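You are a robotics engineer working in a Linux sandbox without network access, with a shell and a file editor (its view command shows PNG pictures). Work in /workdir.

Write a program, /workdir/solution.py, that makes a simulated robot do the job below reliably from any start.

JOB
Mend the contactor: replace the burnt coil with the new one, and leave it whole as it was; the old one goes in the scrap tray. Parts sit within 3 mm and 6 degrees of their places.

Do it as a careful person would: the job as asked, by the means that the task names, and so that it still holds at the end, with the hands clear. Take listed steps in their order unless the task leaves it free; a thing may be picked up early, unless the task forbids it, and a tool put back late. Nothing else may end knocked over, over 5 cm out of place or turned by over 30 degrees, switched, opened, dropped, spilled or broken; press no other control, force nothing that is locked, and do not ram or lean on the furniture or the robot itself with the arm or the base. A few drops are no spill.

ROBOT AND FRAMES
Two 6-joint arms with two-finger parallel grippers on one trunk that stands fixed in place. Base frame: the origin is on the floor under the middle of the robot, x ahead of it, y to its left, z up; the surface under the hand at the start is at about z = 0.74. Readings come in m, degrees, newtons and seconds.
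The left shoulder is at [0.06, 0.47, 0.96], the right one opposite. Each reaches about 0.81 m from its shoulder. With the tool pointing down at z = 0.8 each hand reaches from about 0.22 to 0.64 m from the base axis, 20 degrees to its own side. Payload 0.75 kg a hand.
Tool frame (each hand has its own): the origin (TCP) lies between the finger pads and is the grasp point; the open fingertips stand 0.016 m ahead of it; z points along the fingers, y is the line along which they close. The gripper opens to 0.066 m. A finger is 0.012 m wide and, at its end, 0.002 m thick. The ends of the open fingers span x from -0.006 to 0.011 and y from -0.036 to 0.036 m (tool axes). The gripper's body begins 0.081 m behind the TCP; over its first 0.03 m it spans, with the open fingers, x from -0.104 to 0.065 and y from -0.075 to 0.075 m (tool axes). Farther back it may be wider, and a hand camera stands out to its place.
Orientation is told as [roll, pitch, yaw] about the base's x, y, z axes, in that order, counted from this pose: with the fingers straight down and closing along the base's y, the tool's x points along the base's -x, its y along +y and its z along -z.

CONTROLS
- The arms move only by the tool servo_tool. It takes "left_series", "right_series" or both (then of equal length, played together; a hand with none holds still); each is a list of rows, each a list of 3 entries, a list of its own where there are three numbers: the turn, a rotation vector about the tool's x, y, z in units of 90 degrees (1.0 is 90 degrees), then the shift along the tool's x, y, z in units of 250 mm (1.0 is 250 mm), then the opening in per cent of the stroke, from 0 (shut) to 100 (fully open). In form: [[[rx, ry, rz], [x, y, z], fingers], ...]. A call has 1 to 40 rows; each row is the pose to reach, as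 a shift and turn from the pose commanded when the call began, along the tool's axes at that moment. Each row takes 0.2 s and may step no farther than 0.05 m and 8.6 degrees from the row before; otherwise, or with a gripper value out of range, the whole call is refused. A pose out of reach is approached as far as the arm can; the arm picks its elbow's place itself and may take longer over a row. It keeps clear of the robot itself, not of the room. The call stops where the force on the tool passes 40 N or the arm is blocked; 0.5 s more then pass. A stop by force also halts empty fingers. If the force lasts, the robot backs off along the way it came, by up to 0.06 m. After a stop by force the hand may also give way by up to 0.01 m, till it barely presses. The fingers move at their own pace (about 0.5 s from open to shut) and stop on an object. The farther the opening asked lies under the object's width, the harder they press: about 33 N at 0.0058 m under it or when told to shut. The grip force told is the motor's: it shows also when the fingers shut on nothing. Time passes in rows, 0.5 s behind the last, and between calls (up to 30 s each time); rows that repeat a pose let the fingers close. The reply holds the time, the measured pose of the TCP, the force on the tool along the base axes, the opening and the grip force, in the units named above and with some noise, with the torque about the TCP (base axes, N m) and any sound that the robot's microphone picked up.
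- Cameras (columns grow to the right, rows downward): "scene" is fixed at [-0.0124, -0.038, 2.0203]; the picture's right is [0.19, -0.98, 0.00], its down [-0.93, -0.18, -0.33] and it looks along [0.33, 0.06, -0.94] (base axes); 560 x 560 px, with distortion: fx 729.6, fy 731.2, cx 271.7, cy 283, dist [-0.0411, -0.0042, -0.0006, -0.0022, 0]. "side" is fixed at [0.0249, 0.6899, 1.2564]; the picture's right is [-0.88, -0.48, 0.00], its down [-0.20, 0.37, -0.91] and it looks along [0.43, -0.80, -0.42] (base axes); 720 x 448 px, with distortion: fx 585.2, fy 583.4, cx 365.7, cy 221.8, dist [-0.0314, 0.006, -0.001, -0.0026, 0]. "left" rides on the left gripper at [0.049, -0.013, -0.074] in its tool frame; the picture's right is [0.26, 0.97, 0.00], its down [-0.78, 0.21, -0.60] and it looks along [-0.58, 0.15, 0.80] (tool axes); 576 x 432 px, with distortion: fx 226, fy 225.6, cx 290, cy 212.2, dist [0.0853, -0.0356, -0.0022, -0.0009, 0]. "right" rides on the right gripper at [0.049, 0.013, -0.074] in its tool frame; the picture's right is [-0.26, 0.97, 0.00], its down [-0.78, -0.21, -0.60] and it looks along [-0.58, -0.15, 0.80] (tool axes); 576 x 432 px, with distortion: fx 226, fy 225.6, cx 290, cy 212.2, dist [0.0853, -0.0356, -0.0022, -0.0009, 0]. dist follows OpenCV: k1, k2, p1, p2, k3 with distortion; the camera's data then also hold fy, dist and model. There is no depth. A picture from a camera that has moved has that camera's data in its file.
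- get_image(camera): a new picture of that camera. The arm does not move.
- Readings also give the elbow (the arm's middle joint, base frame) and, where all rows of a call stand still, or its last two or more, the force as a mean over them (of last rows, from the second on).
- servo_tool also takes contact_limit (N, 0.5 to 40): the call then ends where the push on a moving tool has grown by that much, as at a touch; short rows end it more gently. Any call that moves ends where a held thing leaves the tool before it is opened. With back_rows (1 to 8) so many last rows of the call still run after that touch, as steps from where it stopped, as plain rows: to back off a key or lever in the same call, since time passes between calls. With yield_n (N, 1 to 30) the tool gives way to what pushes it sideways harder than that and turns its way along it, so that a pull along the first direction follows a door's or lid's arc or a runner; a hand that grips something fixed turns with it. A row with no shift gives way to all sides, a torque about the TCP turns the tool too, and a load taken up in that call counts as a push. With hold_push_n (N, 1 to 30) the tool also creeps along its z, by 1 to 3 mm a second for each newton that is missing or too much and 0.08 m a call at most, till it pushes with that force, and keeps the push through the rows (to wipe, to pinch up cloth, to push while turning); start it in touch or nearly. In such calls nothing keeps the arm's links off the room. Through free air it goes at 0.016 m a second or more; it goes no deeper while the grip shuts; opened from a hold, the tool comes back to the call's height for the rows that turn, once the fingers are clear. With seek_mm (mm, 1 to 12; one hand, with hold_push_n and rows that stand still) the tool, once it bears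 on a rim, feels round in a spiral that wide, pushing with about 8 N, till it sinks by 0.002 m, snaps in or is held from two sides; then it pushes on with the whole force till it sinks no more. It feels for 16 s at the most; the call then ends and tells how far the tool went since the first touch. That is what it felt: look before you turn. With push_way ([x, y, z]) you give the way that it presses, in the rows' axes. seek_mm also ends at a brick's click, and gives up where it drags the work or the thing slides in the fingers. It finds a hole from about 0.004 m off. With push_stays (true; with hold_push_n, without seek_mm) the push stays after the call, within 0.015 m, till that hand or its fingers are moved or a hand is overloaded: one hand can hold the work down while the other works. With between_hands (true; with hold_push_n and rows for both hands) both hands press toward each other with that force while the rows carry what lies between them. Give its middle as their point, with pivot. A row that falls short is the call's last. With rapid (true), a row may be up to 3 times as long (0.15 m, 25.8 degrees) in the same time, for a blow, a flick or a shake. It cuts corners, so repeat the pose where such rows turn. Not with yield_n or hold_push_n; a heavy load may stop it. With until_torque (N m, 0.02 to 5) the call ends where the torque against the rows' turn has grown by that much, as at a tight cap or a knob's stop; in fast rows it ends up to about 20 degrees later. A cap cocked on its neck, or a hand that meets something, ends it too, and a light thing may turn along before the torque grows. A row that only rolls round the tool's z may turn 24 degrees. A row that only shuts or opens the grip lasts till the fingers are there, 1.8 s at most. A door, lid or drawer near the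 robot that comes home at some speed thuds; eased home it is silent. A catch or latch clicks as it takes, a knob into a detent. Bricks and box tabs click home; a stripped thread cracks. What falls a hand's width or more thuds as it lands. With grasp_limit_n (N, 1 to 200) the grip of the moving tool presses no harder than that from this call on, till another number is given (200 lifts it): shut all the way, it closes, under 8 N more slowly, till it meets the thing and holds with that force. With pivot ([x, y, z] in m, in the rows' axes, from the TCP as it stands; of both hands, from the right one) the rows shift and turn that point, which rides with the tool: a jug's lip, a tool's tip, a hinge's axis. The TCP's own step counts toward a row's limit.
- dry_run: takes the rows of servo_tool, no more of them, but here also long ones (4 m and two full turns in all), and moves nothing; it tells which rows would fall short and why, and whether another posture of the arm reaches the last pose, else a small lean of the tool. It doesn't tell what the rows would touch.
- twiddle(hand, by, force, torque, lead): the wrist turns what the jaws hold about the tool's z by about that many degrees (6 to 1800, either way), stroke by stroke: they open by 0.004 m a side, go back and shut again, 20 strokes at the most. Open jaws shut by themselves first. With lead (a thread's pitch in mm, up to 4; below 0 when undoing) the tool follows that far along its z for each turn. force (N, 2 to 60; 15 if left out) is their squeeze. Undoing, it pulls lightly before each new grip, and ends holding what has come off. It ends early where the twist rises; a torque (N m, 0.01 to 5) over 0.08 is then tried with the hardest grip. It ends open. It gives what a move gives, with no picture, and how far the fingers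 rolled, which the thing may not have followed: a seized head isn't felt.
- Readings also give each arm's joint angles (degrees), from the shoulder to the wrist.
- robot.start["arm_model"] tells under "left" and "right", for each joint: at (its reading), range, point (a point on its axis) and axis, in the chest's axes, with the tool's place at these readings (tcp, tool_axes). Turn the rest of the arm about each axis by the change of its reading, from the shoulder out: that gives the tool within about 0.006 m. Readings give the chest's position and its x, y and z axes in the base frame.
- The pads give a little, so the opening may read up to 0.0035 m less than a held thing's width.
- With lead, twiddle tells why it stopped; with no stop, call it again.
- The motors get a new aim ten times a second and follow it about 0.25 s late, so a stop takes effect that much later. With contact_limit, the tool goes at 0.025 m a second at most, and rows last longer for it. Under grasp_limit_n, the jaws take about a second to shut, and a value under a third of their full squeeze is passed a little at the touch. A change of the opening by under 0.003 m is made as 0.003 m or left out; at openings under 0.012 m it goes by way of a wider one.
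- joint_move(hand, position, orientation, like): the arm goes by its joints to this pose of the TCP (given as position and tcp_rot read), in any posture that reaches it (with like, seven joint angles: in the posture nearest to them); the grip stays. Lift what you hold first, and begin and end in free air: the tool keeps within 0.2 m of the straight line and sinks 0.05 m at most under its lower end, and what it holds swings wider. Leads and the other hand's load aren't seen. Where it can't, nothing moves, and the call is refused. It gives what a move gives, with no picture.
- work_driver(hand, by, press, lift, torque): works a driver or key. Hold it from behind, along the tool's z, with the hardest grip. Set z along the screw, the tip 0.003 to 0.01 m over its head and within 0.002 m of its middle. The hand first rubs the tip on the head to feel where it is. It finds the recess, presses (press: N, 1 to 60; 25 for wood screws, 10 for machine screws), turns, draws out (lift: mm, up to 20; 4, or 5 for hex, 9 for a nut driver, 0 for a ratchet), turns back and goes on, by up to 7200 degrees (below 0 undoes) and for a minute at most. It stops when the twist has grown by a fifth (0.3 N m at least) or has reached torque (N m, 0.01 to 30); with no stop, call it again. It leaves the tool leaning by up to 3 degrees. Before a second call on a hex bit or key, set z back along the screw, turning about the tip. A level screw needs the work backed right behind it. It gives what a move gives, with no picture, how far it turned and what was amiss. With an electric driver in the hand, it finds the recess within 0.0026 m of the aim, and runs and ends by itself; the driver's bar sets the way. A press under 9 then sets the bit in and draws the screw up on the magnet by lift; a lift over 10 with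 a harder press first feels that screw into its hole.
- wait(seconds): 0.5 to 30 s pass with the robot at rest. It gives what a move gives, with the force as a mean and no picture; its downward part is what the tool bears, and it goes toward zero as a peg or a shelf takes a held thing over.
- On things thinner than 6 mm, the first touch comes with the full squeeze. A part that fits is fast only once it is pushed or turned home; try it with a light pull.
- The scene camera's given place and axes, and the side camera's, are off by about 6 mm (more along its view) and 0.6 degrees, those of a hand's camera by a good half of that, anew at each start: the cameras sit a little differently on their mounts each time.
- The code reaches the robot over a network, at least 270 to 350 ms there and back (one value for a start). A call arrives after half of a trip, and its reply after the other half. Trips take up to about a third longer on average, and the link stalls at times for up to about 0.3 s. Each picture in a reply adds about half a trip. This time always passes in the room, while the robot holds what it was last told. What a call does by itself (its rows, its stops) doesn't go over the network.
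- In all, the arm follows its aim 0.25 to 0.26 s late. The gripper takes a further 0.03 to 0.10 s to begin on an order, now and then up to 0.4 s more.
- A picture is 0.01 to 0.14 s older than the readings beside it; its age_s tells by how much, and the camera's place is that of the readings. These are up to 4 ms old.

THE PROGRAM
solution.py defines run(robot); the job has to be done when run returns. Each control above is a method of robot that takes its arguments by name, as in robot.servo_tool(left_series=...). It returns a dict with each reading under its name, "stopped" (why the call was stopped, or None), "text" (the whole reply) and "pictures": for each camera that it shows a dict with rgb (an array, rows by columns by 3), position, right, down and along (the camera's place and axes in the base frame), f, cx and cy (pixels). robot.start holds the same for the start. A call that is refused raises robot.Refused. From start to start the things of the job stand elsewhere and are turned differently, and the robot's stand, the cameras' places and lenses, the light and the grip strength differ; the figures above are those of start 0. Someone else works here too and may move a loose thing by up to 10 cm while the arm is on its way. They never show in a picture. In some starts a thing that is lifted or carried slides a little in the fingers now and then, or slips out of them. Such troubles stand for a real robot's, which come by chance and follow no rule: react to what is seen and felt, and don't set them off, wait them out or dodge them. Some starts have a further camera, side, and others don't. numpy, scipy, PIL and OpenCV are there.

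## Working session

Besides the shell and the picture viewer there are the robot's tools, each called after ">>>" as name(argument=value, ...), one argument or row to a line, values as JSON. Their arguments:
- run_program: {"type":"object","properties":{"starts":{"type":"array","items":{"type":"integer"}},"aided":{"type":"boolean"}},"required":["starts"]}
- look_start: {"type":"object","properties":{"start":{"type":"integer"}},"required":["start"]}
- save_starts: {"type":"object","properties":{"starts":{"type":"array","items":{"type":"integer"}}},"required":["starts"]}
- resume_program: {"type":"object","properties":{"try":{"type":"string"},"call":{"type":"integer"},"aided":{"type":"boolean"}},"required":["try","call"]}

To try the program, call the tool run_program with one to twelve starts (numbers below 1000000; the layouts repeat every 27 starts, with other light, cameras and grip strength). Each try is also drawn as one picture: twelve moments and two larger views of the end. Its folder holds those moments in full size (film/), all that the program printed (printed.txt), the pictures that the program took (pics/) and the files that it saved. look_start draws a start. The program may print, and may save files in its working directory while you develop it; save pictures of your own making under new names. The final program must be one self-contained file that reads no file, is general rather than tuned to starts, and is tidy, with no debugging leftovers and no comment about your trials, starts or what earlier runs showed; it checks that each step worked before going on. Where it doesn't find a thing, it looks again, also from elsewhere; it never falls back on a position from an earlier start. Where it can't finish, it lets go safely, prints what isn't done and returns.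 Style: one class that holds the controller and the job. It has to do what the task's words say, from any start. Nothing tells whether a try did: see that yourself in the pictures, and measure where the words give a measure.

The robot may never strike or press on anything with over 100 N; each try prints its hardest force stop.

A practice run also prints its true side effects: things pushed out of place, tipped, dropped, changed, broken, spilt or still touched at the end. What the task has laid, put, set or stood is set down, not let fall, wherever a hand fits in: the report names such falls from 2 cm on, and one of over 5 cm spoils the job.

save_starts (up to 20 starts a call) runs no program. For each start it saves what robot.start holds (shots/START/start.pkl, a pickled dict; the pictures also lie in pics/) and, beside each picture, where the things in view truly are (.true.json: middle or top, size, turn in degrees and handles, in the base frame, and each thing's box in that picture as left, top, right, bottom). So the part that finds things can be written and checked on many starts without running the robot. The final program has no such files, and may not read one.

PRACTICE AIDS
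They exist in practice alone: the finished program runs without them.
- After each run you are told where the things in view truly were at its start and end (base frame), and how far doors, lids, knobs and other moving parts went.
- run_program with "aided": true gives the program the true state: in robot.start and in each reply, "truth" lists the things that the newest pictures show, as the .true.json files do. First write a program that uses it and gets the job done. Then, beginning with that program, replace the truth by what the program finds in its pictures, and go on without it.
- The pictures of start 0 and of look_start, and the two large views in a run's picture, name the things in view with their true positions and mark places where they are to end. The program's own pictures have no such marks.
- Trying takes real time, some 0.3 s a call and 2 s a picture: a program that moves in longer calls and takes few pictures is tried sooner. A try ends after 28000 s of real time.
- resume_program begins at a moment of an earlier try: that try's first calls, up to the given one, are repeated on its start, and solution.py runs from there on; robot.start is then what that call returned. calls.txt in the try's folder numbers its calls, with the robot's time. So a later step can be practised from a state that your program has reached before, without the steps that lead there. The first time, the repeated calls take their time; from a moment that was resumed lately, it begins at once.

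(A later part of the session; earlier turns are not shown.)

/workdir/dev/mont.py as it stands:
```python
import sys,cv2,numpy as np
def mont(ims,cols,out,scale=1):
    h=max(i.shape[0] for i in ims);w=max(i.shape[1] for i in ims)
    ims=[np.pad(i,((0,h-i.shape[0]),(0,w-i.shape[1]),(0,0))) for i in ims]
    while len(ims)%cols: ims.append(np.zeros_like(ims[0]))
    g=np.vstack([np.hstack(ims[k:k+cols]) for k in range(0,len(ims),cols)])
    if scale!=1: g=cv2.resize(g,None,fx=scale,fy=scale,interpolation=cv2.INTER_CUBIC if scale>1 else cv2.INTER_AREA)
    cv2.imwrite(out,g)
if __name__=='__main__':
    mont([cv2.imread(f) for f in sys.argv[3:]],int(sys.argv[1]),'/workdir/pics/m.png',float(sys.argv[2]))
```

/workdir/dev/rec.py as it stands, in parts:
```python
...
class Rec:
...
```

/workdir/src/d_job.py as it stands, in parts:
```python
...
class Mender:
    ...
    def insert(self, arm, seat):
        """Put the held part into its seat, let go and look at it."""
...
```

```bash
cd /workdir; cat dev/rec.py; grep -v '^   fit\|mount' runs/053_start211/log.txt | sed -n '170,245p' | cut -c1-220
```

```text
import sys,pickle,glob,time,json
exec(open('/workdir/core.py').read())
sys.path.insert(0,'/workdir/dev')
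from mont import mont
np.set_printoptions(suppress=True,precision=2,linewidth=170)
class Rec:
    def __init__(s,run):
        s.dir=glob.glob(f'/workdir/runs/{run}')[0]; d=pickle.load(open(s.dir+'/record.pkl','rb')); s.__dict__.update(d)
        s.calls=[i for i,c in enumerate(s.log) if c[0]=='get_image']
    def picture(s,n):
        i=s.calls[n]; cam,p=list(s.log[i][2]['pictures'].items())[0]
        if p.get('rgb') is not None: return dict(p,rgb=cv2.imdecode(p['rgb'],1))
        fs=sorted(f for f in glob.glob(s.dir+'/pics/*.png') if not f.split('/')[-1].startswith('000_'))
        fs.sort(key=lambda f:int(f.split('/')[-1].split('_')[0]))
        return dict(p,rgb=cv2.imread(fs[n])[...,::-1].copy())
    def view(s,f):
        v=view_of(s.picture(f['pic']),f['camera'].copy()); v.free=np.unpackbits(f['free'])[:v.free.size].reshape(v.free.shape); return v
    def fits_of(s,n): return [f for f in s.fits if f['pic']==n]
def drawfit(view,moving,fixed,im=None,s=2,col=(0,255,255)):
    if im is None:
        im=cv2.resize((np.clip((view.tone**2-8)/255,0,1)**.7*255).astype(np.uint8)[...,::-1],None,fx=s,fy=s,interpolation=cv2.INTER_CUBIC)
    e=outline(view,moving,fixed)
    off=np.arange(-1,1.1,.25)
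    r=response(view.sharp,e,e.pixels[:,None]+off[:,None]*e.normals[:,None]).max(1) if len(e.pixels) else []
    for u,c,k in zip(e.pixels,e.crease,r): cv2.circle(im,tuple(np.round(((u+.5)*s-.5)*16).astype(int).tolist()),14,(255,0,255) if k<.2 else (255,255,0) if c else col,-1,cv2.LINE_AA,4)
    return im,e
def crop(view,moving,fixed,size=540,pad=14):
    e=outline(view,moving,fixed); lo,hi=e.pixels.min(0)-pad,e.pixels.max(0)+pad; c=(lo+hi)/2; h=(hi-lo).max()/2
    s=max(2,int(size/2/h)+1); im,_=drawfit(view,moving,fixed,s=s)
    return cv2.resize(cv2.getRectSubPix(im,(int(2*h*s),)*2,tuple(((c+.5)*s).tolist())),(size,size),interpolation=cv2.INTER_AREA)
     mv t=314 travel n=12 z=103.2 e=[ 0.69 -2.06  0.83] want=[-17.38  10.46 -32.64   4.83  19.09 -22.87] miss=[-0.03  0.32 -0.75 -0.13  0.39  0.07] F=[0.1, 0.1, 3.7]
     mv t=316 nudge n=1 z=91.8 e=[-1.43  0.3  -1.9 ] want=[ 0.    1.04  0.    0.2  -0.54 -0.25] miss=[-0.06  0.14  0.11 -0.12  0.06  0.05] F=[0.6, 1.0, 5.1]
     mv t=317 nudge n=1 z=91.6 e=[-1.39 -0.1  -3.37] want=[ 0.   -0.34  0.    0.22  0.    0.  ] miss=[-0.15  0.31  0.08  0.1  -0.11 -0.6 ] F=[13.8, -17.0, -5.6]
     mv t=318 nudge n=1 z=93.3 e=[ 0.34  0.72 -1.52] want=[ 0.   -0.35  0.    0.32  0.    0.25] miss=[ 0.02  0.16 -0.    0.18 -0.01 -0.25] F=[13.5, -16.6, -6.1]
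     mv t=319 nudge n=1 z=94.1 e=[ 0.24  0.74 -1.18] want=[ 0.   -0.2   0.   -0.24  0.    0.25] miss=[-0.01  0.11  0.02  0.24  0.01  0.25] F=[12.7, -15.7, -4.7]
     mv t=322 nudge n=1 z=95.3 e=[-0.78  0.48  0.77] want=[ 0.    0.    0.   -0.22 -0.3   0.  ] miss=[ 0.06 -0.22  0.27 -0.29 -0.01  0.3 ] F=[12.1, -16.4, -5.5]
     mv t=323 nudge n=1 z=95.8 e=[ 0.74 -0.43  0.37] want=[ 0.    0.    0.    0.2  -0.28 -0.33] miss=[ 0.02 -0.03 -0.    0.01 -0.21 -0.07] F=[14.4, -16.2, -4.6]
     mv t=324 nudge n=1 z=93.9 e=[0.36 0.21 0.69] want=[ 0.    0.27  0.   -0.2   0.    0.  ] miss=[ 0.04 -0.15  0.16  0.01 -0.17 -0.2 ] F=[-5.1, 6.4, 2.7]
     mv t=327 line_up n=1 z=86.2 e=[ 0.18 -0.29  1.72] want=[ 0.    0.77  0.    0.    0.   -0.  ] miss=[ 0.03 -0.34  0.32 -0.12 -0.37  0.2 ] F=[2.1, -3.8, 4.5]
  t=327 p38 entered [-0.27  0.3   6.78] [0.13 0.58 0.18]
     mv t=331 sink n=12 z=82.6 e=[-1.34 -0.8   0.9 ] want=[-0.1   0.4   0.21  0.33 -1.21  0.07] miss=[-0.18  0.   -0.22  0.07  0.4  -0.17] F=[-13.5, 14.2, 1.9]
     mv t=332 nudge n=1 z=80.0 e=[ 0.12 -0.73  0.99] want=[0.   0.37 0.   0.26 0.   0.  ] miss=[ 0.07 -0.05 -0.08 -0.37  0.01  0.2 ] F=[-7.4, 7.9, 3.6]
     mv t=333 nudge n=1 z=77.2 e=[ 0.51 -0.17  0.46] want=[0.   0.33 0.   0.2  0.   0.  ] miss=[ 0.12 -0.02 -0.04 -0.29 -0.03  0.1 ] F=[-12.6, 13.5, 2.4]
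     mv t=334 nudge n=1 z=76.9 e=[-0.17 -1.45  5.37] want=[ 0.    0.61  0.    0.   -0.46  0.  ] miss=[-0.07 -0.43 -0.28 -0.09  0.48  0.  ] F=[-16.9, 19.0, 8.4]
  t=334 descend touch=False e=[ 0.38 -1.59  5.55] F=[-16.9, 19.0, 8.4]
  t=334 sunk True [ 0.12 -1.45 -2.44] [ 0.33  0.53 -0.14]
     mv t=338 glide n=4 z=118.1 e=[ 0.21 -1.27  2.45] want=[ 0.   -3.11 -1.98  0.35  5.06 -0.71] miss=[-0.02 -0.09 -0.29 -0.15  0.17  0.21] F=[0.1, -1.1, -8.9]
  t=339 SEATED? carrier [ 0.63 -2.07  0.22] [ 0.01  0.01 -0.01]
t=339 call 212 p40 PLAN cover->seat left via=seat up=[-0.  0.  1.]>[0. 0. 1.] from [300.33 240.37 770.15] lean 5 span 0.321 roll 52 to [405.86  65.78 822.15] lean 5 span 0.522 roll 41
     mv t=344 travel n=12 z=91.1 e=[ 0.4  -0.2   1.08] want=[  7.03 -30.22  58.13   1.31 -23.27   8.56] miss=[ 0.   -0.34  0.24  0.   -0.41  0.04] F=[9.0, -9.5, -6.2]
Trouble: the cover is not where it was expected.
     mv t=349 glide n=4 z=121.4 e=[-0.71 -0.49  0.19] want=[ 0.   -4.29 -1.71  0.6   5.97 -0.82] miss=[-0.01 -0.04  0.02 -0.3   0.05  0.12] F=[-0.4, -0.4, -10.2]
     mv t=356 travel n=13 z=241.7 e=[-1.62 -0.23  1.65] want=[ 41.83 -21.5   -1.62   5.49  26.07 -51.13] miss=[ 0.08 -0.44  0.07 -0.19  0.33  0.03] F=[5.4, -1.5, -4.9]
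  t=356 p41 SEARCH cover 0.49/251 [239.54 218.74] up=[0. 0. 1.]; 0.24/225 [ 674.31 -114.11] up=[0. 0. 1.]; 0.25/252 [239.13 249.56] up=[0. 0. 1.];
     mv t=362 travel n=14 z=145.7 e=[-0.07  0.01 -0.33] want=[-55.63  17.98   1.35   0.38 -19.07  -1.25] miss=[-0.18  0.08 -0.03  0.32  0.03 -0.55] F=[1.2, -2.0, 5.8]
  t=362 p42 SEARCH cover 0.90/689 [237.15 223.11] up=[0. 0. 1.]; 0.90/688 [237.21 223.16] up=[0. 0. 1.]; 0.89/688 [237.18 223.19] up=[0. 0. 1.];
t=362 call 222 p43 PLAN cover->seat left via=aside up=[0. 0. 1.]>[0. 0. 1.] from [243.18 201.91 772.33] lean 5 span 0.371 roll -135 to [359.05 211.1  772.33] lean 5 span 0.362 roll 154
     mv t=380 travel n=28 z=104.0 e=[ 0.28  2.01 -0.63] want=[   5.97   16.83  -12.39  -10.54    9.8  -133.68] miss=[ 0.16 -0.2   0.45  0.15 -0.38  0.08] F=[1.1, -2.0, 6.1]
     mv t=383 glide n=4 z=68.1 e=[ 0.27  0.26 -0.84] want=[-1.18  3.93  1.77 -0.37 -5.42 -0.34] miss=[ 0.08  0.17 -0.04 -0.03 -0.02  0.24] F=[2.9, -2.0, 4.3]
     mv t=386 nudge n=1 z=58.8 e=[-1.2   1.17 -1.66] want=[ 0.    0.82  0.    0.37 -0.66 -0.28] miss=[ 0.01  0.33  0.01 -0.06  0.19  0.28] F=[-2.3, 3.3, 4.8]
     mv t=387 nudge n=1 z=53.7 e=[ 0.01  0.07 -1.51] want=[ 0.    0.49  0.    0.   -0.94  0.  ] miss=[-0.04  0.24 -0.01  0.08 -0.19 -0.3 ] F=[1.2, -0.3, 5.2]
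     mv t=388 nudge n=1 z=49.5 e=[-0.41  0.49 -0.29] want=[ 0.    0.61  0.   -0.2  -0.56  0.3 ] miss=[ 0.04  0.04  0.06 -0.08  0.05  0.3 ] F=[-2.3, 2.4, 5.4]
     mv t=389 nudge n=1 z=45.0 e=[-0.7   0.35  0.4 ] want=[ 0.    0.75  0.    0.   -0.88  0.  ] miss=[-0.03 -0.   -0.04 -0.01  0.3   0.1 ] F=[-2.3, 4.3, 5.5]
     mv t=390 nudge n=1 z=39.5 e=[-0.36  0.12  0.2 ] want=[ 0.    0.85  0.    0.   -1.02  0.  ] miss=[-0.02 -0.   -0.02 -0.01  0.14  0.  ] F=[-3.2, 4.3, 5.9]
     mv t=391 nudge n=1 z=33.9 e=[ 0.03 -0.09  0.03] want=[ 0.    0.86  0.   -0.2  -0.93  0.  ] miss=[-0.07 -0.03  0.02  0.12 -0.07 -0.1 ] F=[-0.6, 1.2, 6.4]
  t=391 descend touch=False e=[-0.16 -0.46  0.02] F=[-0.6, 1.2, 6.4]
  t=393 grip 59.2 F=[-2.2, 3.4, 7.4] skew=[-0.86  0.6  -0.06] off=[6.08 0.57 5.22] bias=[ 1.73  0.07  0.45 -3.72  0.61  1.35]
Trouble: the cover is not between the fingers.
     mv t=397 glide n=4 z=62.7 e=[-1.85  0.99 -1.4 ] want=[-0.   -4.48 -0.29  0.59  4.69 -1.02] miss=[ 0.01  0.24  0.12 -0.28  0.15  0.22] F=[2.2, -3.8, -9.1]
     mv t=405 travel n=31 z=242.2 e=[ 0.06 -1.23  2.19] want=[ 50.87 -37.84   8.03   9.96  13.78 135.82] miss=[-0.23 -0.22 -0.23 -0.04  0.31 -0.42] F=[13.3, -1.7, -1.2]
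  t=405 p45 SEARCH cover 0.48/252 [240.83 219.77] up=[0. 0. 1.]; 0.27/253 [239.77 262.07] up=[0. 0. 1.]; 0.24/225 [ 674.68 -114.19] up=[0. 0. 1.];
     mv t=411 travel n=15 z=146.7 e=[ 1.39 -0.47  0.7 ] want=[-54.49  16.93   2.36   0.51 -19.01  -0.4 ] miss=[ 0.03 -0.05 -0.11  0.26 -0.12 -0.3 ] F=[1.8, -0.6, 6.4]
  t=411 p46 SEARCH cover 0.94/692 [238.44 224.3 ] up=[0. 0. 1.]; 0.93/692 [238.41 224.34] up=[0. 0. 1.]; 0.56/742 [237.48 253.92] up=[0. 0. 1.];
t=411 call 242 p47 PLAN cover->seat left via=aside up=[0. 0. 1.]>[0. 0. 1.] from [244.82 204.99 772.19] lean 0 span 0.356 roll -128 to [357.34 210.64 772.19] lean 0 span 0.350 roll 151
     mv t=429 travel n=26 z=91.7 e=[1.59 1.95 0.69] want=[   7.11   15.29   -7.94  -14.05    4.64 -129.68] miss=[ 0.22 -0.46  0.44  0.37 -0.49 -0.32] F=[1.8, -1.5, 5.9]
     mv t=432 glide n=3 z=67.4 e=[-0.2   1.18 -0.79] want=[-1.16  3.22  1.23 -1.54 -4.05  0.75] miss=[-0.16 -0.23  0.5   0.42 -0.69 -0.25] F=[2.5, -1.3, 6.0]
     mv t=435 nudge n=1 z=61.0 e=[-1.14  0.79 -0.62] want=[ 0.    0.87  0.    0.   -0.91  0.  ] miss=[ 0.01  0.18 -0.03 -0.09  0.33  0.2 ] F=[-6.2, 7.3, 5.0]
     mv t=436 nudge n=1 z=55.7 e=[-0.54  0.94 -0.17] want=[ 0.    0.8   0.   -0.2  -1.1   0.25] miss=[ 0.04  0.08 -0.02  0.07  0.3   0.05] F=[-6.5, 7.6, 5.3]
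     mv t=437 nudge n=1 z=50.8 e=[0.52 0.02 0.48] want=[ 0.    0.86  0.   -0.31 -1.06  0.3 ] miss=[-0.01 -0.05 -0.09  0.2   0.1  -0.1 ] F=[-4.3, 4.3, 5.3]
     mv t=438 nudge n=1 z=44.7 e=[ 0.82  0.11 -0.04] want=[ 0.    1.01  0.   -0.37 -0.8   0.36] miss=[ 0.06 -0.05  0.04  0.1  -0.2  -0.16] F=[-2.8, 4.8, 6.2]
     mv t=439 nudge n=1 z=39.2 e=[ 0.46 -0.03 -0.03] want=[ 0.    0.93  0.   -0.43 -0.7   0.63] miss=[-0.    0.02 -0.05  0.13 -0.01 -0.03] F=[-6.6, 8.6, 3.4]
     mv t=440 nudge n=1 z=33.6 e=[-0.37  0.25 -0.12] want=[ 0.    0.92  0.   -0.34 -0.77  0.34] miss=[-0.02  0.05 -0.03  0.03  0.13  0.06] F=[-4.4, 5.6, 5.6]
  t=440 descend touch=False e=[-0.46  0.25 -0.13] F=[-4.4, 5.6, 5.6]
  t=442 grip 59.5 F=[-2.8, 3.2, 6.1] skew=[-0.98  0.67 -0.1 ] off=[ 6.59 -0.91  7.48] bias=[ 1.83  0.13  0.84 -3.77  0.18  1.5 ]
Trouble: the cover is not between the fingers.
     mv t=446 glide n=4 z=61.4 e=[-1.69  1.86 -2.32] want=[ 0.   -4.72 -0.27  1.11  4.83 -1.69] miss=[-0.07  0.47 -0.03  0.2   0.36 -0.41] F=[-0.3, 0.6, -9.8]
     mv t=454 travel n=31 z=244.5 e=[ 0.17 -1.54  4.45] want=[ 48.93 -35.73   4.18  14.    18.85 131.13] miss=[ 0.22 -0.75 -0.19 -0.77  0.21  0.67] F=[12.7, -0.8, -0.1]
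  t=454 p49 SEARCH cover 0.47/252 [241.39 219.97] up=[0. 0. 1.]; 0.28/253 [240.12 262.03] up=[0. 0. 1.]; 0.24/223 [ 674.87 -114.27] up=[0. 0. 1.];
     mv t=460 travel n=14 z=149.2 e=[ 0.91 -1.95  3.2 ] want=[-54.93  17.44   2.37   1.11 -19.    -1.5 ] miss=[-0.31 -0.13 -0.61  0.47  0.61 -0.6 ] F=[1.3, -1.5, 6.3]
  t=460 p50 SEARCH cover 0.94/688 [238.99 224.75] up=[0. 0. 1.]; 0.93/688 [238.97 224.76] up=[0. 0. 1.]; 0.56/738 [237.88 254.32] up=[0. 0. 1.];
t=460 call 262 p51 PLAN cover->seat left via=seat up=[0. 0. 1.]>[0. 0. 1.] from [244.07 244.44 772.19] lean -0 span 0.327 roll 56 to [411.67  64.27 824.19] lean -0 span 0.577 roll 44
     mv t=475 travel n=13 z=102.4 e=[ 0.82 -0.42 -0.83] want=[ 12.18   9.3   -0.78 -14.11   4.64  54.95] miss=[-0.09  0.12 -0.04  0.2  -0.31 -0.75] F=[1.7, -1.4, 6.2]
     mv t=478 glide n=4 z=68.0 e=[-0.7  -0.65 -0.21] want=[-1.45  4.98  1.61 -1.1  -7.31  1.  ] miss=[-0.24  0.08 -0.07  0.11  0.05 -0.  ] F=[0.8, -1.7, 6.0]
     mv t=481 nudge n=1 z=60.9 e=[-0.64 -0.79  0.05] want=[ 0.37  0.96  0.    0.   -0.86  0.  ] miss=[-0.24 -0.11  0.12  0.02 -0.25  0.  ] F=[1.2, -2.0, 6.2]
     mv t=482 nudge n=1 z=55.0 e=[-0.6   0.18 -0.43] want=[ 0.14  0.98  0.    0.   -0.8   0.  ] miss=[ 0.01  0.09  0.03 -0.12  0.03  0.  ] F=[-1.3, 0.7, 6.4]
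     mv t=483 nudge n=1 z=49.9 e=[-0.18  0.18 -0.13] want=[ 0.    0.88  0.   -0.2  -0.94  0.41] miss=[ 0.01  0.06 -0.03  0.    0.1  -0.31] F=[-1.5, 3.0, 6.4]
     mv t=484 nudge n=1 z=44.0 e=[ 0.47  0.21 -0.55] want=[ 0.    0.94  0.   -0.24 -0.93  0.66] miss=[ 0.01  0.07  0.01  0.15 -0.17 -0.26] F=[0.6, -0.8, 5.8]
     mv t=485 nudge n=1 z=39.1 e=[-0.43  0.19 -0.02] want=[ 0.    0.89  0.   -0.41 -0.75  0.63] miss=[ 0.01 -0.01  0.06 -0.09  0.03  0.37] F=[-2.4, 1.2, 6.3]
     mv t=486 nudge n=1 z=33.5 e=[-0.28  0.24 -0.15] want=[ 0.    0.94  0.   -0.21 -1.03  0.  ] miss=[-0.08  0.03 -0.    0.17  0.05 -0.3 ] F=[-0.9, 3.0, 6.3]
  t=486 descend touch=False e=[-0.2   0.03 -0.17] F=[-0.9, 3.0, 6.3]
  t=487 grip 59.4 F=[3.8, -3.6, 9.1] skew=[-0.67  1.   -0.19] off=[10.86 -3.41  7.39] bias=[ 1.88  0.14  1.13 -3.8  -0.11  1.58]
Trouble: the cover is not between the fingers.
     mv t=491 glide n=4 z=61.8 e=[-1.9   1.17 -1.36] want=[ 0.   -5.17 -0.28  1.35  5.27 -1.93] miss=[-0.07  0.13  0.28 -0.08 -0.09  0.43] F=[1.0, -1.4, -9.4]
     mv t=499 travel n=20 z=240.2 e=[-2.15  0.02  0.15] want=[ 44.62 -31.77  -2.72  13.95  21.89 -53.55] miss=[ 0.53 -0.45  0.4  -0.73  0.02  0.85] F=[3.6, -0.8, -6.1]
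  t=499 p53 SEARCH cover 0.47/251 [244.12 218.54] up=[0. 0. 1.]; 0.26/229 [ 694.69 -112.41] up=[0. 0. 1.]; 0.26/253 [242.9  262.03] up=[0. 0. 1.];
     mv t=506 travel n=15 z=139.4 e=[ 1.05  0.49 -0.59] want=[-55.16  18.38   1.68   1.12 -19.88  -1.89] miss=[-0.13  0.1   0.01  0.69 -0.13 -0.71] F=[1.6, 0.6, 5.6]
```

```bash
cd /workdir; cat > dev/t60.py <<'EOF'
import sys
sys.path.insert(0,'/workdir/dev')
from rec import *
R=Rec('053_start211')
for i,(n,kw,rep) in enumerate(R.log):
    if n=='servo_tool':
        k=list(kw)[0]; side=k.split('_')[0]
        if kw[k][-1][2]==0 and R.log[i-1][2][side+'_grip_width']>0.06 or (kw[k][-1][2]==0 and i>0 and abs(R.log[i-1][2][side+'_grip_width']-rep[side+'_grip_width'])>0.002):
            nx=R.log[i+1][2]
            print(i,side,'t',R.log[i-1][2]['time'],rep['time'],'w before',R.log[i-1][2][side+'_grip_width'],'after',rep[side+'_grip_width'],rep[side+'_gripper_force'],'next',nx['time'],nx[side+'_grip_width'],nx[side+'_gripper_force'], rep.get('heard'))
print(R.log[236][2]['text'])
EOF
python3 dev/t60.py; cat src/c_hand.py
```

```text
16 left t 39.0 40.5 w before 0.066 after 0.0551 28.9 next 44.7 0.0551 28.9 pop
# ---------------------------------------------------------------- the hand (tool axes) and the arm

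STROKE = 66 * MM
FINGERTIP = np.array([2.5, 0, 18]) * MM
# Lines of the outline of the finger at +y, as its camera sees it, counted from its gripping face.
FINGER_LINES = np.array([[(14.7, 18.6, -19.4), (6.9, 3.0, 18.3)], [(7.3, 0.2, 18.3), (-2.3, 0.1, 18.3)],
                         [(-2.3, 0.1, 18.3), (-25.4, 6.4, -49.4)]]) * MM
FINGER_BLADE = np.array([(7.3, 0, 18.3), (7, 3, 18.3), (-2.3, 0, 18.3), (-28, 7, -58), (21, 31, -50),
                         (18, 5, -40), (-26, 8, -72), (16, 8, -68), (16, 35, -62)]) * MM
FINGER_KNUCKLE = np.array([(x, y, z) for x, z in ((14, -24), (24, -41), (28.5, -49), (27, -56), (10, -60))
                           for y in (4, 36)]) * MM
PALM = np.array([(x, y, z) for x in (-104, -70, -35, 0, 35, 65) for y in (-75, -38, 0, 38, 75)
                 for z in ((-81, -111, -141) if x in (-104, 65) else (-81,))]) * MM
CAMERA_CASE = np.array([(x, y, z) for x, z in ((42, -62), (66, -72)) for y in (-28, 0, 28)]) * MM
JOINT_SIGNS = dict(left=(-1, 1, 1, -1, 1, -1), right=(1, 1, 1, 1, 1, 1))
JOINT_ZEROS = (0, -78.69, -11.31, 0, 0, 0)
# How far each joint may stand from its reading, and the contactor from where it was first seen.
PLAY = np.append(np.array([1.0, 0.25, 0.35, 2.4, 1.75, 1.85]) * DEG, np.array([8, 8, 4]) * MM)


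def both_fingers(points, opening):
    points = points + [0, opening / 2, 0]
    return points * [1, -1, 1], points


def finger_edges(view, opening, correction):
    """The fingers' outline as their camera should see it, dark against the mat."""
    counts = (24, 8, 36)
    line = np.vstack([np.linspace(a, b, n + 2)[1:-1] for (a, b), n in zip(FINGER_LINES, counts)])
    ways = np.repeat(FINGER_LINES[:, 1] - FINGER_LINES[:, 0], counts, 0)
    ways = np.vstack([ways * [-1, 1, -1], ways]) / np.tile(norm(ways), 2)[:, None]
    points = apply(correction, np.vstack(both_fingers(line, opening)))
    tones = [np.tile(TONES[side], (len(ways), 1)) for side in ("dark", "mat")]
    return edges_at(view, points, ways @ correction[:3, :3].T, *tones)


def hand_points(opening, flare=0.4):
    """Points on the fingers, the gripper's body and the camera, to be kept off other things."""
    finger = [(x, y, 18 - back) for back in (0, 6, 12, 20, 30, 42, 56, 72)
              for x in (-4 - 0.34 * back, 2.5, 9 + 0.2 * back + 8 * (back > 50))
              for y in (0, 3 + flare * back)]
    fingers, rest = both_fingers(np.array(finger) * MM, 0), np.vstack([PALM, CAMERA_CASE])
    travel = np.outer(np.repeat([-0.5, 0.5, 0], [len(finger), len(finger), len(rest)]), [0, 1, 0])
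    return np.vstack([*fingers, rest]) + np.multiply.outer(opening, travel)


def joints_for(arm, tool):
    """Azimuth, shoulder pitch, elbow bend, forearm roll, wrist pitch and tool roll for a pose."""
    upper, fore, hand = arm.lengths
    wrist = tool[..., :3, 3] - hand * tool[..., :3, 2] - arm.shoulder
    azimuth = np.arctan2(wrist[..., 1], wrist[..., 0])
    bend = np.arccos(np.clip((norm(wrist) ** 2 - upper ** 2 - fore ** 2) / (2 * upper * fore), -1, 1))
    pitch = (-np.arctan2(wrist[..., 2], norm(wrist[..., :2]))
             - np.arctan2(fore * np.sin(bend), upper + fore * np.cos(bend)))
    rest = turn("y", -pitch - bend) @ turn("z", -azimuth) @ tool @ turn("y", -np.pi / 2)
    return np.stack([azimuth, pitch, bend, np.arctan2(rest[..., 1, 0], -rest[..., 2, 0]),
                     np.arccos(np.clip(rest[..., 0, 0], -1, 1)),
                     np.arctan2(rest[..., 0, 1], rest[..., 0, 2])], -1)


def tool_for(arm, joints):
    """The tool's pose, as the motors tell it, at these joint angles."""
    upper, fore, hand = (shift([length, 0, 0]) for length in arm.lengths)
    q = np.moveaxis(joints, -1, 0)
    return (shift(arm.shoulder) @ turn("z", q[0]) @ turn("y", q[1]) @ upper @ turn("y", q[2]) @ fore
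            @ turn("x", q[3]) @ turn("y", q[4]) @ hand @ turn("x", q[5]) @ turn("y", np.pi / 2))


def rates(arm, joints, point=(0, 0, 0)):
    """How the tool turns, and how a point of it moves (rows), with each joint (columns)."""
    tools = tool_for(arm, joints + 1e-4 * np.eye(7, 6, -1)) @ shift(point)
    return np.hstack([rotvec_of(tools[1:] @ inverse(tools[0])), (tools[1:] - tools[0])[:, :3, 3]]).T / 1e-4


def joints_read(arm, reading):
    """The joint angles of a reading, made finer by the tool's position."""
    told = (np.delete(reading[arm.side + "_joint angles"], 2) * JOINT_SIGNS[arm.side] + JOINT_ZEROS) * DEG
    gap = reading[arm.side + "_position"] - tool_for(arm, told)[:3, 3]
    return told + np.linalg.pinv(rates(arm, told)[3:]) @ gap


def joint_biases(arm):
    """How far the joints stand from their readings, by the tool's poses as the contactor told them."""
    effects, gaps, noise = [np.diag(1 / PLAY)], [np.zeros(len(PLAY))], np.repeat([0.3 * DEG, MM], 3)
    for angles, true in arm.bearings:
        read = tool_for(arm, angles)
        effects.append(np.hstack([rates(arm, angles), np.eye(6, 3, -3)]) / noise[:, None])
        gaps.append(np.append(rotvec_of(true @ inverse(read)), (true - read)[:3, 3]) / noise)
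    return (np.linalg.pinv(np.vstack(effects)) @ np.hstack(gaps))[:6]


def line_between(start, end, stride):
    """Poses in a straight line after start, up to end."""
    twist, way = rotvec_of(end @ inverse(start)), end[:3, 3] - start[:3, 3]
    count = int(max(norm(way) / stride, norm(twist) / (4 * DEG))) + 1
    part = np.arange(1, count + 1)[:, None] / count
    return shift(part * way) @ about(start[:3, 3], part * twist) @ start


# ---------------------------------------------------------------- the table, as a map of heights

CELL = 2 * MM
MAP_ORIGIN, MAP_SHAPE = np.array([0.0, -0.7]), (700, 500)
MAP_POINTS = np.dstack([*np.meshgrid(*(MAP_ORIGIN[i] + CELL * np.arange(MAP_SHAPE[1 - i]) for i in (0, 1))),
                        np.full(MAP_SHAPE, TABLE)])


def look_up(grid, points):
    cells = ((points[..., :2] - MAP_ORIGIN) / CELL).round().astype(int)
    return grid[np.clip(cells[..., 1], 0, MAP_SHAPE[0] - 1), np.clip(cells[..., 0], 0, MAP_SHAPE[1] - 1)]


def widened(grid, margin):
    return cv2.dilate(grid, disc(round(margin / CELL)))


def distance_from(mask):
    return cv2.distanceTransform((~mask).astype(np.uint8), cv2.DIST_L2, 5) * CELL


def on_map(view, mask):
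    """A mask of the view's pixels, laid on the table."""
    return sample(mask.astype(np.uint8), project(view, MAP_POINTS))


def mat_in(view, things):
    """Where the view shows the mat, or one of these things that stand on it."""
    green = np.isin(colour_map(view), ("mat", "shade")) | silhouette(view, things, 4)
    return cv2.morphologyEx(on_map(view, green), cv2.MORPH_CLOSE, np.ones((7, 7)))


def hidden_heights(bare, eye, nearest):
    """How high things may stand where the eye sees no bare table.

    A wide thing may rise steeply behind its front edge, but not where the table shows past it.
    """
    ahead = MAP_POINTS[..., 0]
    front = np.maximum.accumulate(bare * np.maximum(ahead, nearest), 1)
    depth = cv2.dilate(cv2.erode((ahead - front) * (front > 0), np.ones((31, 1))), np.ones((71, 1)))
    rise = np.minimum(1.5 * depth, 0.3)
    rays = MAP_POINTS + 0.85 * rise[..., None] * UP - eye
    rise[look_up(bare, eye + rays * (TABLE - eye[2]) / rays[..., 2:])] = 0
    return rise


def heights_of(name, at):
    """A map of the table with only this thing on it."""
    grid = np.full(MAP_SHAPE, TABLE, np.float32)
    for box in sorted(apply(at, corners(BODIES[name].low, BODIES[name].high)), key=lambda b: b[:, 2].max()):
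        fill_hull(grid, (box[:, :2] - MAP_ORIGIN) / CELL, float(box[:, 2].max()))
    return grid


def clearance(ground, tools, points):
    """How high above the ground the lowest of the points stays, for each pose of the tool."""
    placed = apply(tools, points)
    return (placed[..., 2] - look_up(ground, placed)).min(-1)


def rests_of(name):
    """Poses at the origin on each face (rows; upright first, then on either end) at many yaws."""
    tips = pose(np.array([(0, 0, 0), (1, 0, 0), (-1, 0, 0), (0, 1, 0), (0, -1, 0), (2, 0, 0)]) * np.pi / 2)
    tips = tips @ shift(-BODIES[name].middle)
    tips = raised(tips, -apply(tips, hull_of(name))[..., 2].min(1))
    return turn("z", np.arange(0, 360, 15) * DEG) @ tips[:, None]


def perches_of(name, centre, scatter, ground, dice):
    """Random poses in which a part may lie round a pose, each tilted till it sits lowest."""
    shape, perches = BODIES[name], []
    tilts = pose(np.mgrid[-40:41:8, -40:41:8, :1].reshape(3, -1).T * DEG)
    for x, y, yaw, roll in dice.normal(size=(400, 4)) * scatter * (MM, MM, DEG, DEG):
        lying = turn("z", yaw) @ turn("y", round(roll * 2 / np.pi) * np.pi / 2) @ shift(-shape.middle)
        poses = centre @ shift([x, y, 0]) @ tilts @ lying
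        gaps = clearance(ground, poses, shape.points[::3])
        perches.append(raised(poses[gaps.argmax()], -gaps.max()))
    return perches


def grasps_of(name, to_insert):
    """Tool poses in a part's frame: closing along any axis that fits, from all round that axis."""
    shape, grasps = BODIES[name], []
    for closing in (turn("z", np.pi / 2), np.eye(4), turn("x", np.pi / 2)):
        if 2 * shape.half @ np.abs(closing[:3, 1]) < STROKE - 8 * MM:
            tools = closing @ np.concatenate([turn("x", side) @ turn("y", np.arange(0, 360, 5) * DEG)
                                              for side in (0, np.pi)])
            pinch = shape.middle if abs(closing[2, 1]) > 0.5 else shape.pinch * UP
            if name == "cover" and to_insert:  # held near one end, so that the camera sees past it
                tools = tools[tools[:, 2, 0] < 0.05]
                pinch = pinch + np.outer(np.sign(tools[:, 1, 0]), [0, 22 * MM, 0])
            grasps.append(shift(pinch) @ tools @ shift(-FINGERTIP))
    return np.concatenate(grasps)


def width_in(name, grasp):
    """How far apart the fingers stand when they hold a part in this grasp."""
    return 2 * np.abs(grasp[..., :3, 1]).round() @ BODIES[name].half


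def way_out(at, grasp):
    """The steepest way along the faces by which a part is grasped, for each unit of height."""
    normal = at[:3, :3] @ grasp[:3, 1].round()
    return (UP - normal * normal[2]) / (1 - normal[2] ** 2)


def squared(name, grip):
    """A part's pose in the hand once the shut fingers have turned it flat and centred it."""
    grip = about(FINGERTIP, np.cross(grip[:3, :3] @ grip[1, :3].round(), [0, 1, 0])) @ grip
    return shift([0, -middle_of(name, grip)[1], 0]) @ grip


def nearest_like(name, at, other):
    """Of the poses in which a thing looks the same as in this one, that nearest to the other."""
    count = BODIES[name].symmetry
    likes = at @ turn("z", np.arange(count) * 2 * np.pi / count)
    return likes[angle_between(other, likes).argmin()]


def misfit(name, at, goal):
    """Distance and angle between two poses of a part, like turns left aside."""
    distance = norm(middle_of(name, at) - middle_of(name, goal))
    return distance, angle_between(at, nearest_like(name, goal, at))

Traceback (most recent call last):
  File "/workdir/dev/t60.py", line 8, in <module>
    if kw[k][-1][2]==0 and R.log[i-1][2][side+'_grip_width']>0.06 or (kw[k][-1][2]==0 and i>0 and abs(R.log[i-1][2][side+'_grip_width']-rep[side+'_grip_width'])>0.002):
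                           ~~~~~~~~~~~~~^^^^^^^^^^^^^^^^^^^^
KeyError: 'left_grip_width'
```

```bash
cd /workdir; cat > dev/t60.py <<'EOF'
import sys
sys.path.insert(0,'/workdir/dev')
from rec import *
R=Rec(sys.argv[1])
L=[(i,kw,rep) for i,(n,kw,rep) in enumerate(R.log) if n=='servo_tool']
for j in range(1,len(L)-1):
    i,kw,rep=L[j]; k=list(kw)[0]; side=k.split('_')[0]; pv=L[j-1][2]; nx=L[j+1][2]
    if kw[k][-1][2]==0 and abs(pv[side+'_grip_width']-rep[side+'_grip_width'])>0.002:
        print(i,side,'t',pv['time'],rep['time'],'w',pv[side+'_grip_width'],'>',rep[side+'_grip_width'],rep[side+'_gripper_force'],'next',nx['time'],nx[side+'_grip_width'],nx[side+'_gripper_force'], rep.get('heard'), np.round(rep[side+'_wrist_force'],0))
        last=rep
print(last['text'])
EOF
python3 dev/t60.py 053_start211; grep -n "cover" src/b_vision.py src/a_geometry.py
```

```text
16 left t 39.0 40.5 w 0.066 > 0.0551 28.9 next 44.7 0.0551 28.9 pop [-2.  3.  1.]
40 left t 74.4 75.8 w 0.066 > 0.0315 28.9 next 79.5 0.0313 28.2 None [  9. -12.  -1.]
61 left t 103.9 105.6 w 0.066 > 0.0195 28.6 next 107.9 0.0 22.6 None [-3.  4.  3.]
62 left t 105.6 107.9 w 0.0195 > 0.0 22.6 next 109.0 0.0 22.8 None [-6.  7. -1.]
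79 left t 144.1 145.7 w 0.066 > 0.0195 29.1 next 148.9 0.0195 29.8 None [-8.  9.  3.]
104 right t 184.4 185.8 w 0.059 > 0.0476 28.7 next 189.9 0.0476 29.2 None [1. 0. 5.]
127 right t 220.7 222.1 w 0.0657 > 0.0476 29.1 next 223.6 0.0476 28.9 None [-15. -13.   6.]
161 left t 272.7 274.4 w 0.066 > 0.0195 28.3 next 275.8 0.0195 29.3 None [-2.  2.  3.]
187 left t 306.7 308.1 w 0.0655 > 0.0315 28.7 next 309.5 0.0315 28.8 None [-5.  5.  5.]
233 left t 391.2 392.6 w 0.066 > 0.0592 29.2 next 393.7 0.0592 28.6 None [-2.  3.  7.]
253 left t 440.0 442.0 w 0.066 > 0.0595 29.2 next 443.0 0.0594 28.7 None [-3.  3.  6.]
273 left t 485.9 487.3 w 0.066 > 0.0594 28.4 next 488.3 0.0594 28.3 None [ 4. -4.  9.]
294 left t 533.1 535.1 w 0.066 > 0.0594 28.8 next 536.1 0.0594 28.1 None [ 4.  1. 11.]
316 left t 580.0 581.5 w 0.066 > 0.0592 28.9 next 582.7 0.0592 28.9 None [-4.  5.  4.]
338 left t 626.7 628.6 w 0.066 > 0.0595 29.1 next 629.7 0.0595 29.3 None [ 2. -1.  7.]
358 left t 672.0 673.4 w 0.066 > 0.0594 29.2 next 674.4 0.0594 29.1 None [-1.  3. 11.]
383 left t 721.8 723.8 w 0.066 > 0.0593 29.4 next 724.8 0.0593 28.5 None [-1.  2.  5.]
402 left t 766.8 768.2 w 0.066 > 0.059 29.3 next 769.2 0.059 28.8 None [-6.  4.  9.]
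422 left t 811.1 812.5 w 0.066 > 0.059 29.0 next 813.5 0.059 28.6 None [-6.  5.  5.]
442 left t 856.0 857.4 w 0.066 > 0.0594 28.7 next 858.4 0.0594 28.8 None [ 3. -1.  4.]
time: 857.4
left_position: [0.2548, 0.2348, 0.7669]
left_tcp_rot: [-12.8, -3.2, -95.7]
left_wrist_force: [3.3, -1.1, 4.2]
left_mean force: [1.29, -0.31, 4.42]
left_moment: [0.04, 0.26, -0.01]
left_grip_width: 0.0594
left_gripper_force: 28.7
left_joint angles: [43.6, 22.5, 0.0, 124.9, 15.6, 41.8, -64.9]
left_elbow: [0.1831, 0.3529, 1.2138]
right_position: [0.3226, -0.4652, 0.9828]
right_tcp_rot: [1.1, 0.6, -0.8]
right_wrist_force: [-0.7, 0.5, 0.0]
right_mean force: [0.15, 0.04, -0.01]
right_moment: [-0.03, 0.03, -0.02]
right_grip_width: 0.0657
right_gripper_force: 0.0
right_joint angles: [0.3, -15.7, 0.0, 121.7, 1.1, 74.6, 0.7]
right_elbow: [0.0362, -0.4701, 1.2649]
left joints allow a turn about the tool's z of: [110.0, -240.0]
chest position: [0.0001, 0.0001, 0.9601]
chest axes: [[1.0, 0.0, 0.0], [0.0, 1.0, 0.0], [0.0, 0.0, 1.0]]
src/b_vision.py:265:    """The pixels that the things cover, and those within the margin of them."""
src/a_geometry.py:141:    "cover": body(boxes("pale", 28, 50, (30, 33)) + boxes("pale", (24.5, 28), 50, (0, 30))
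```

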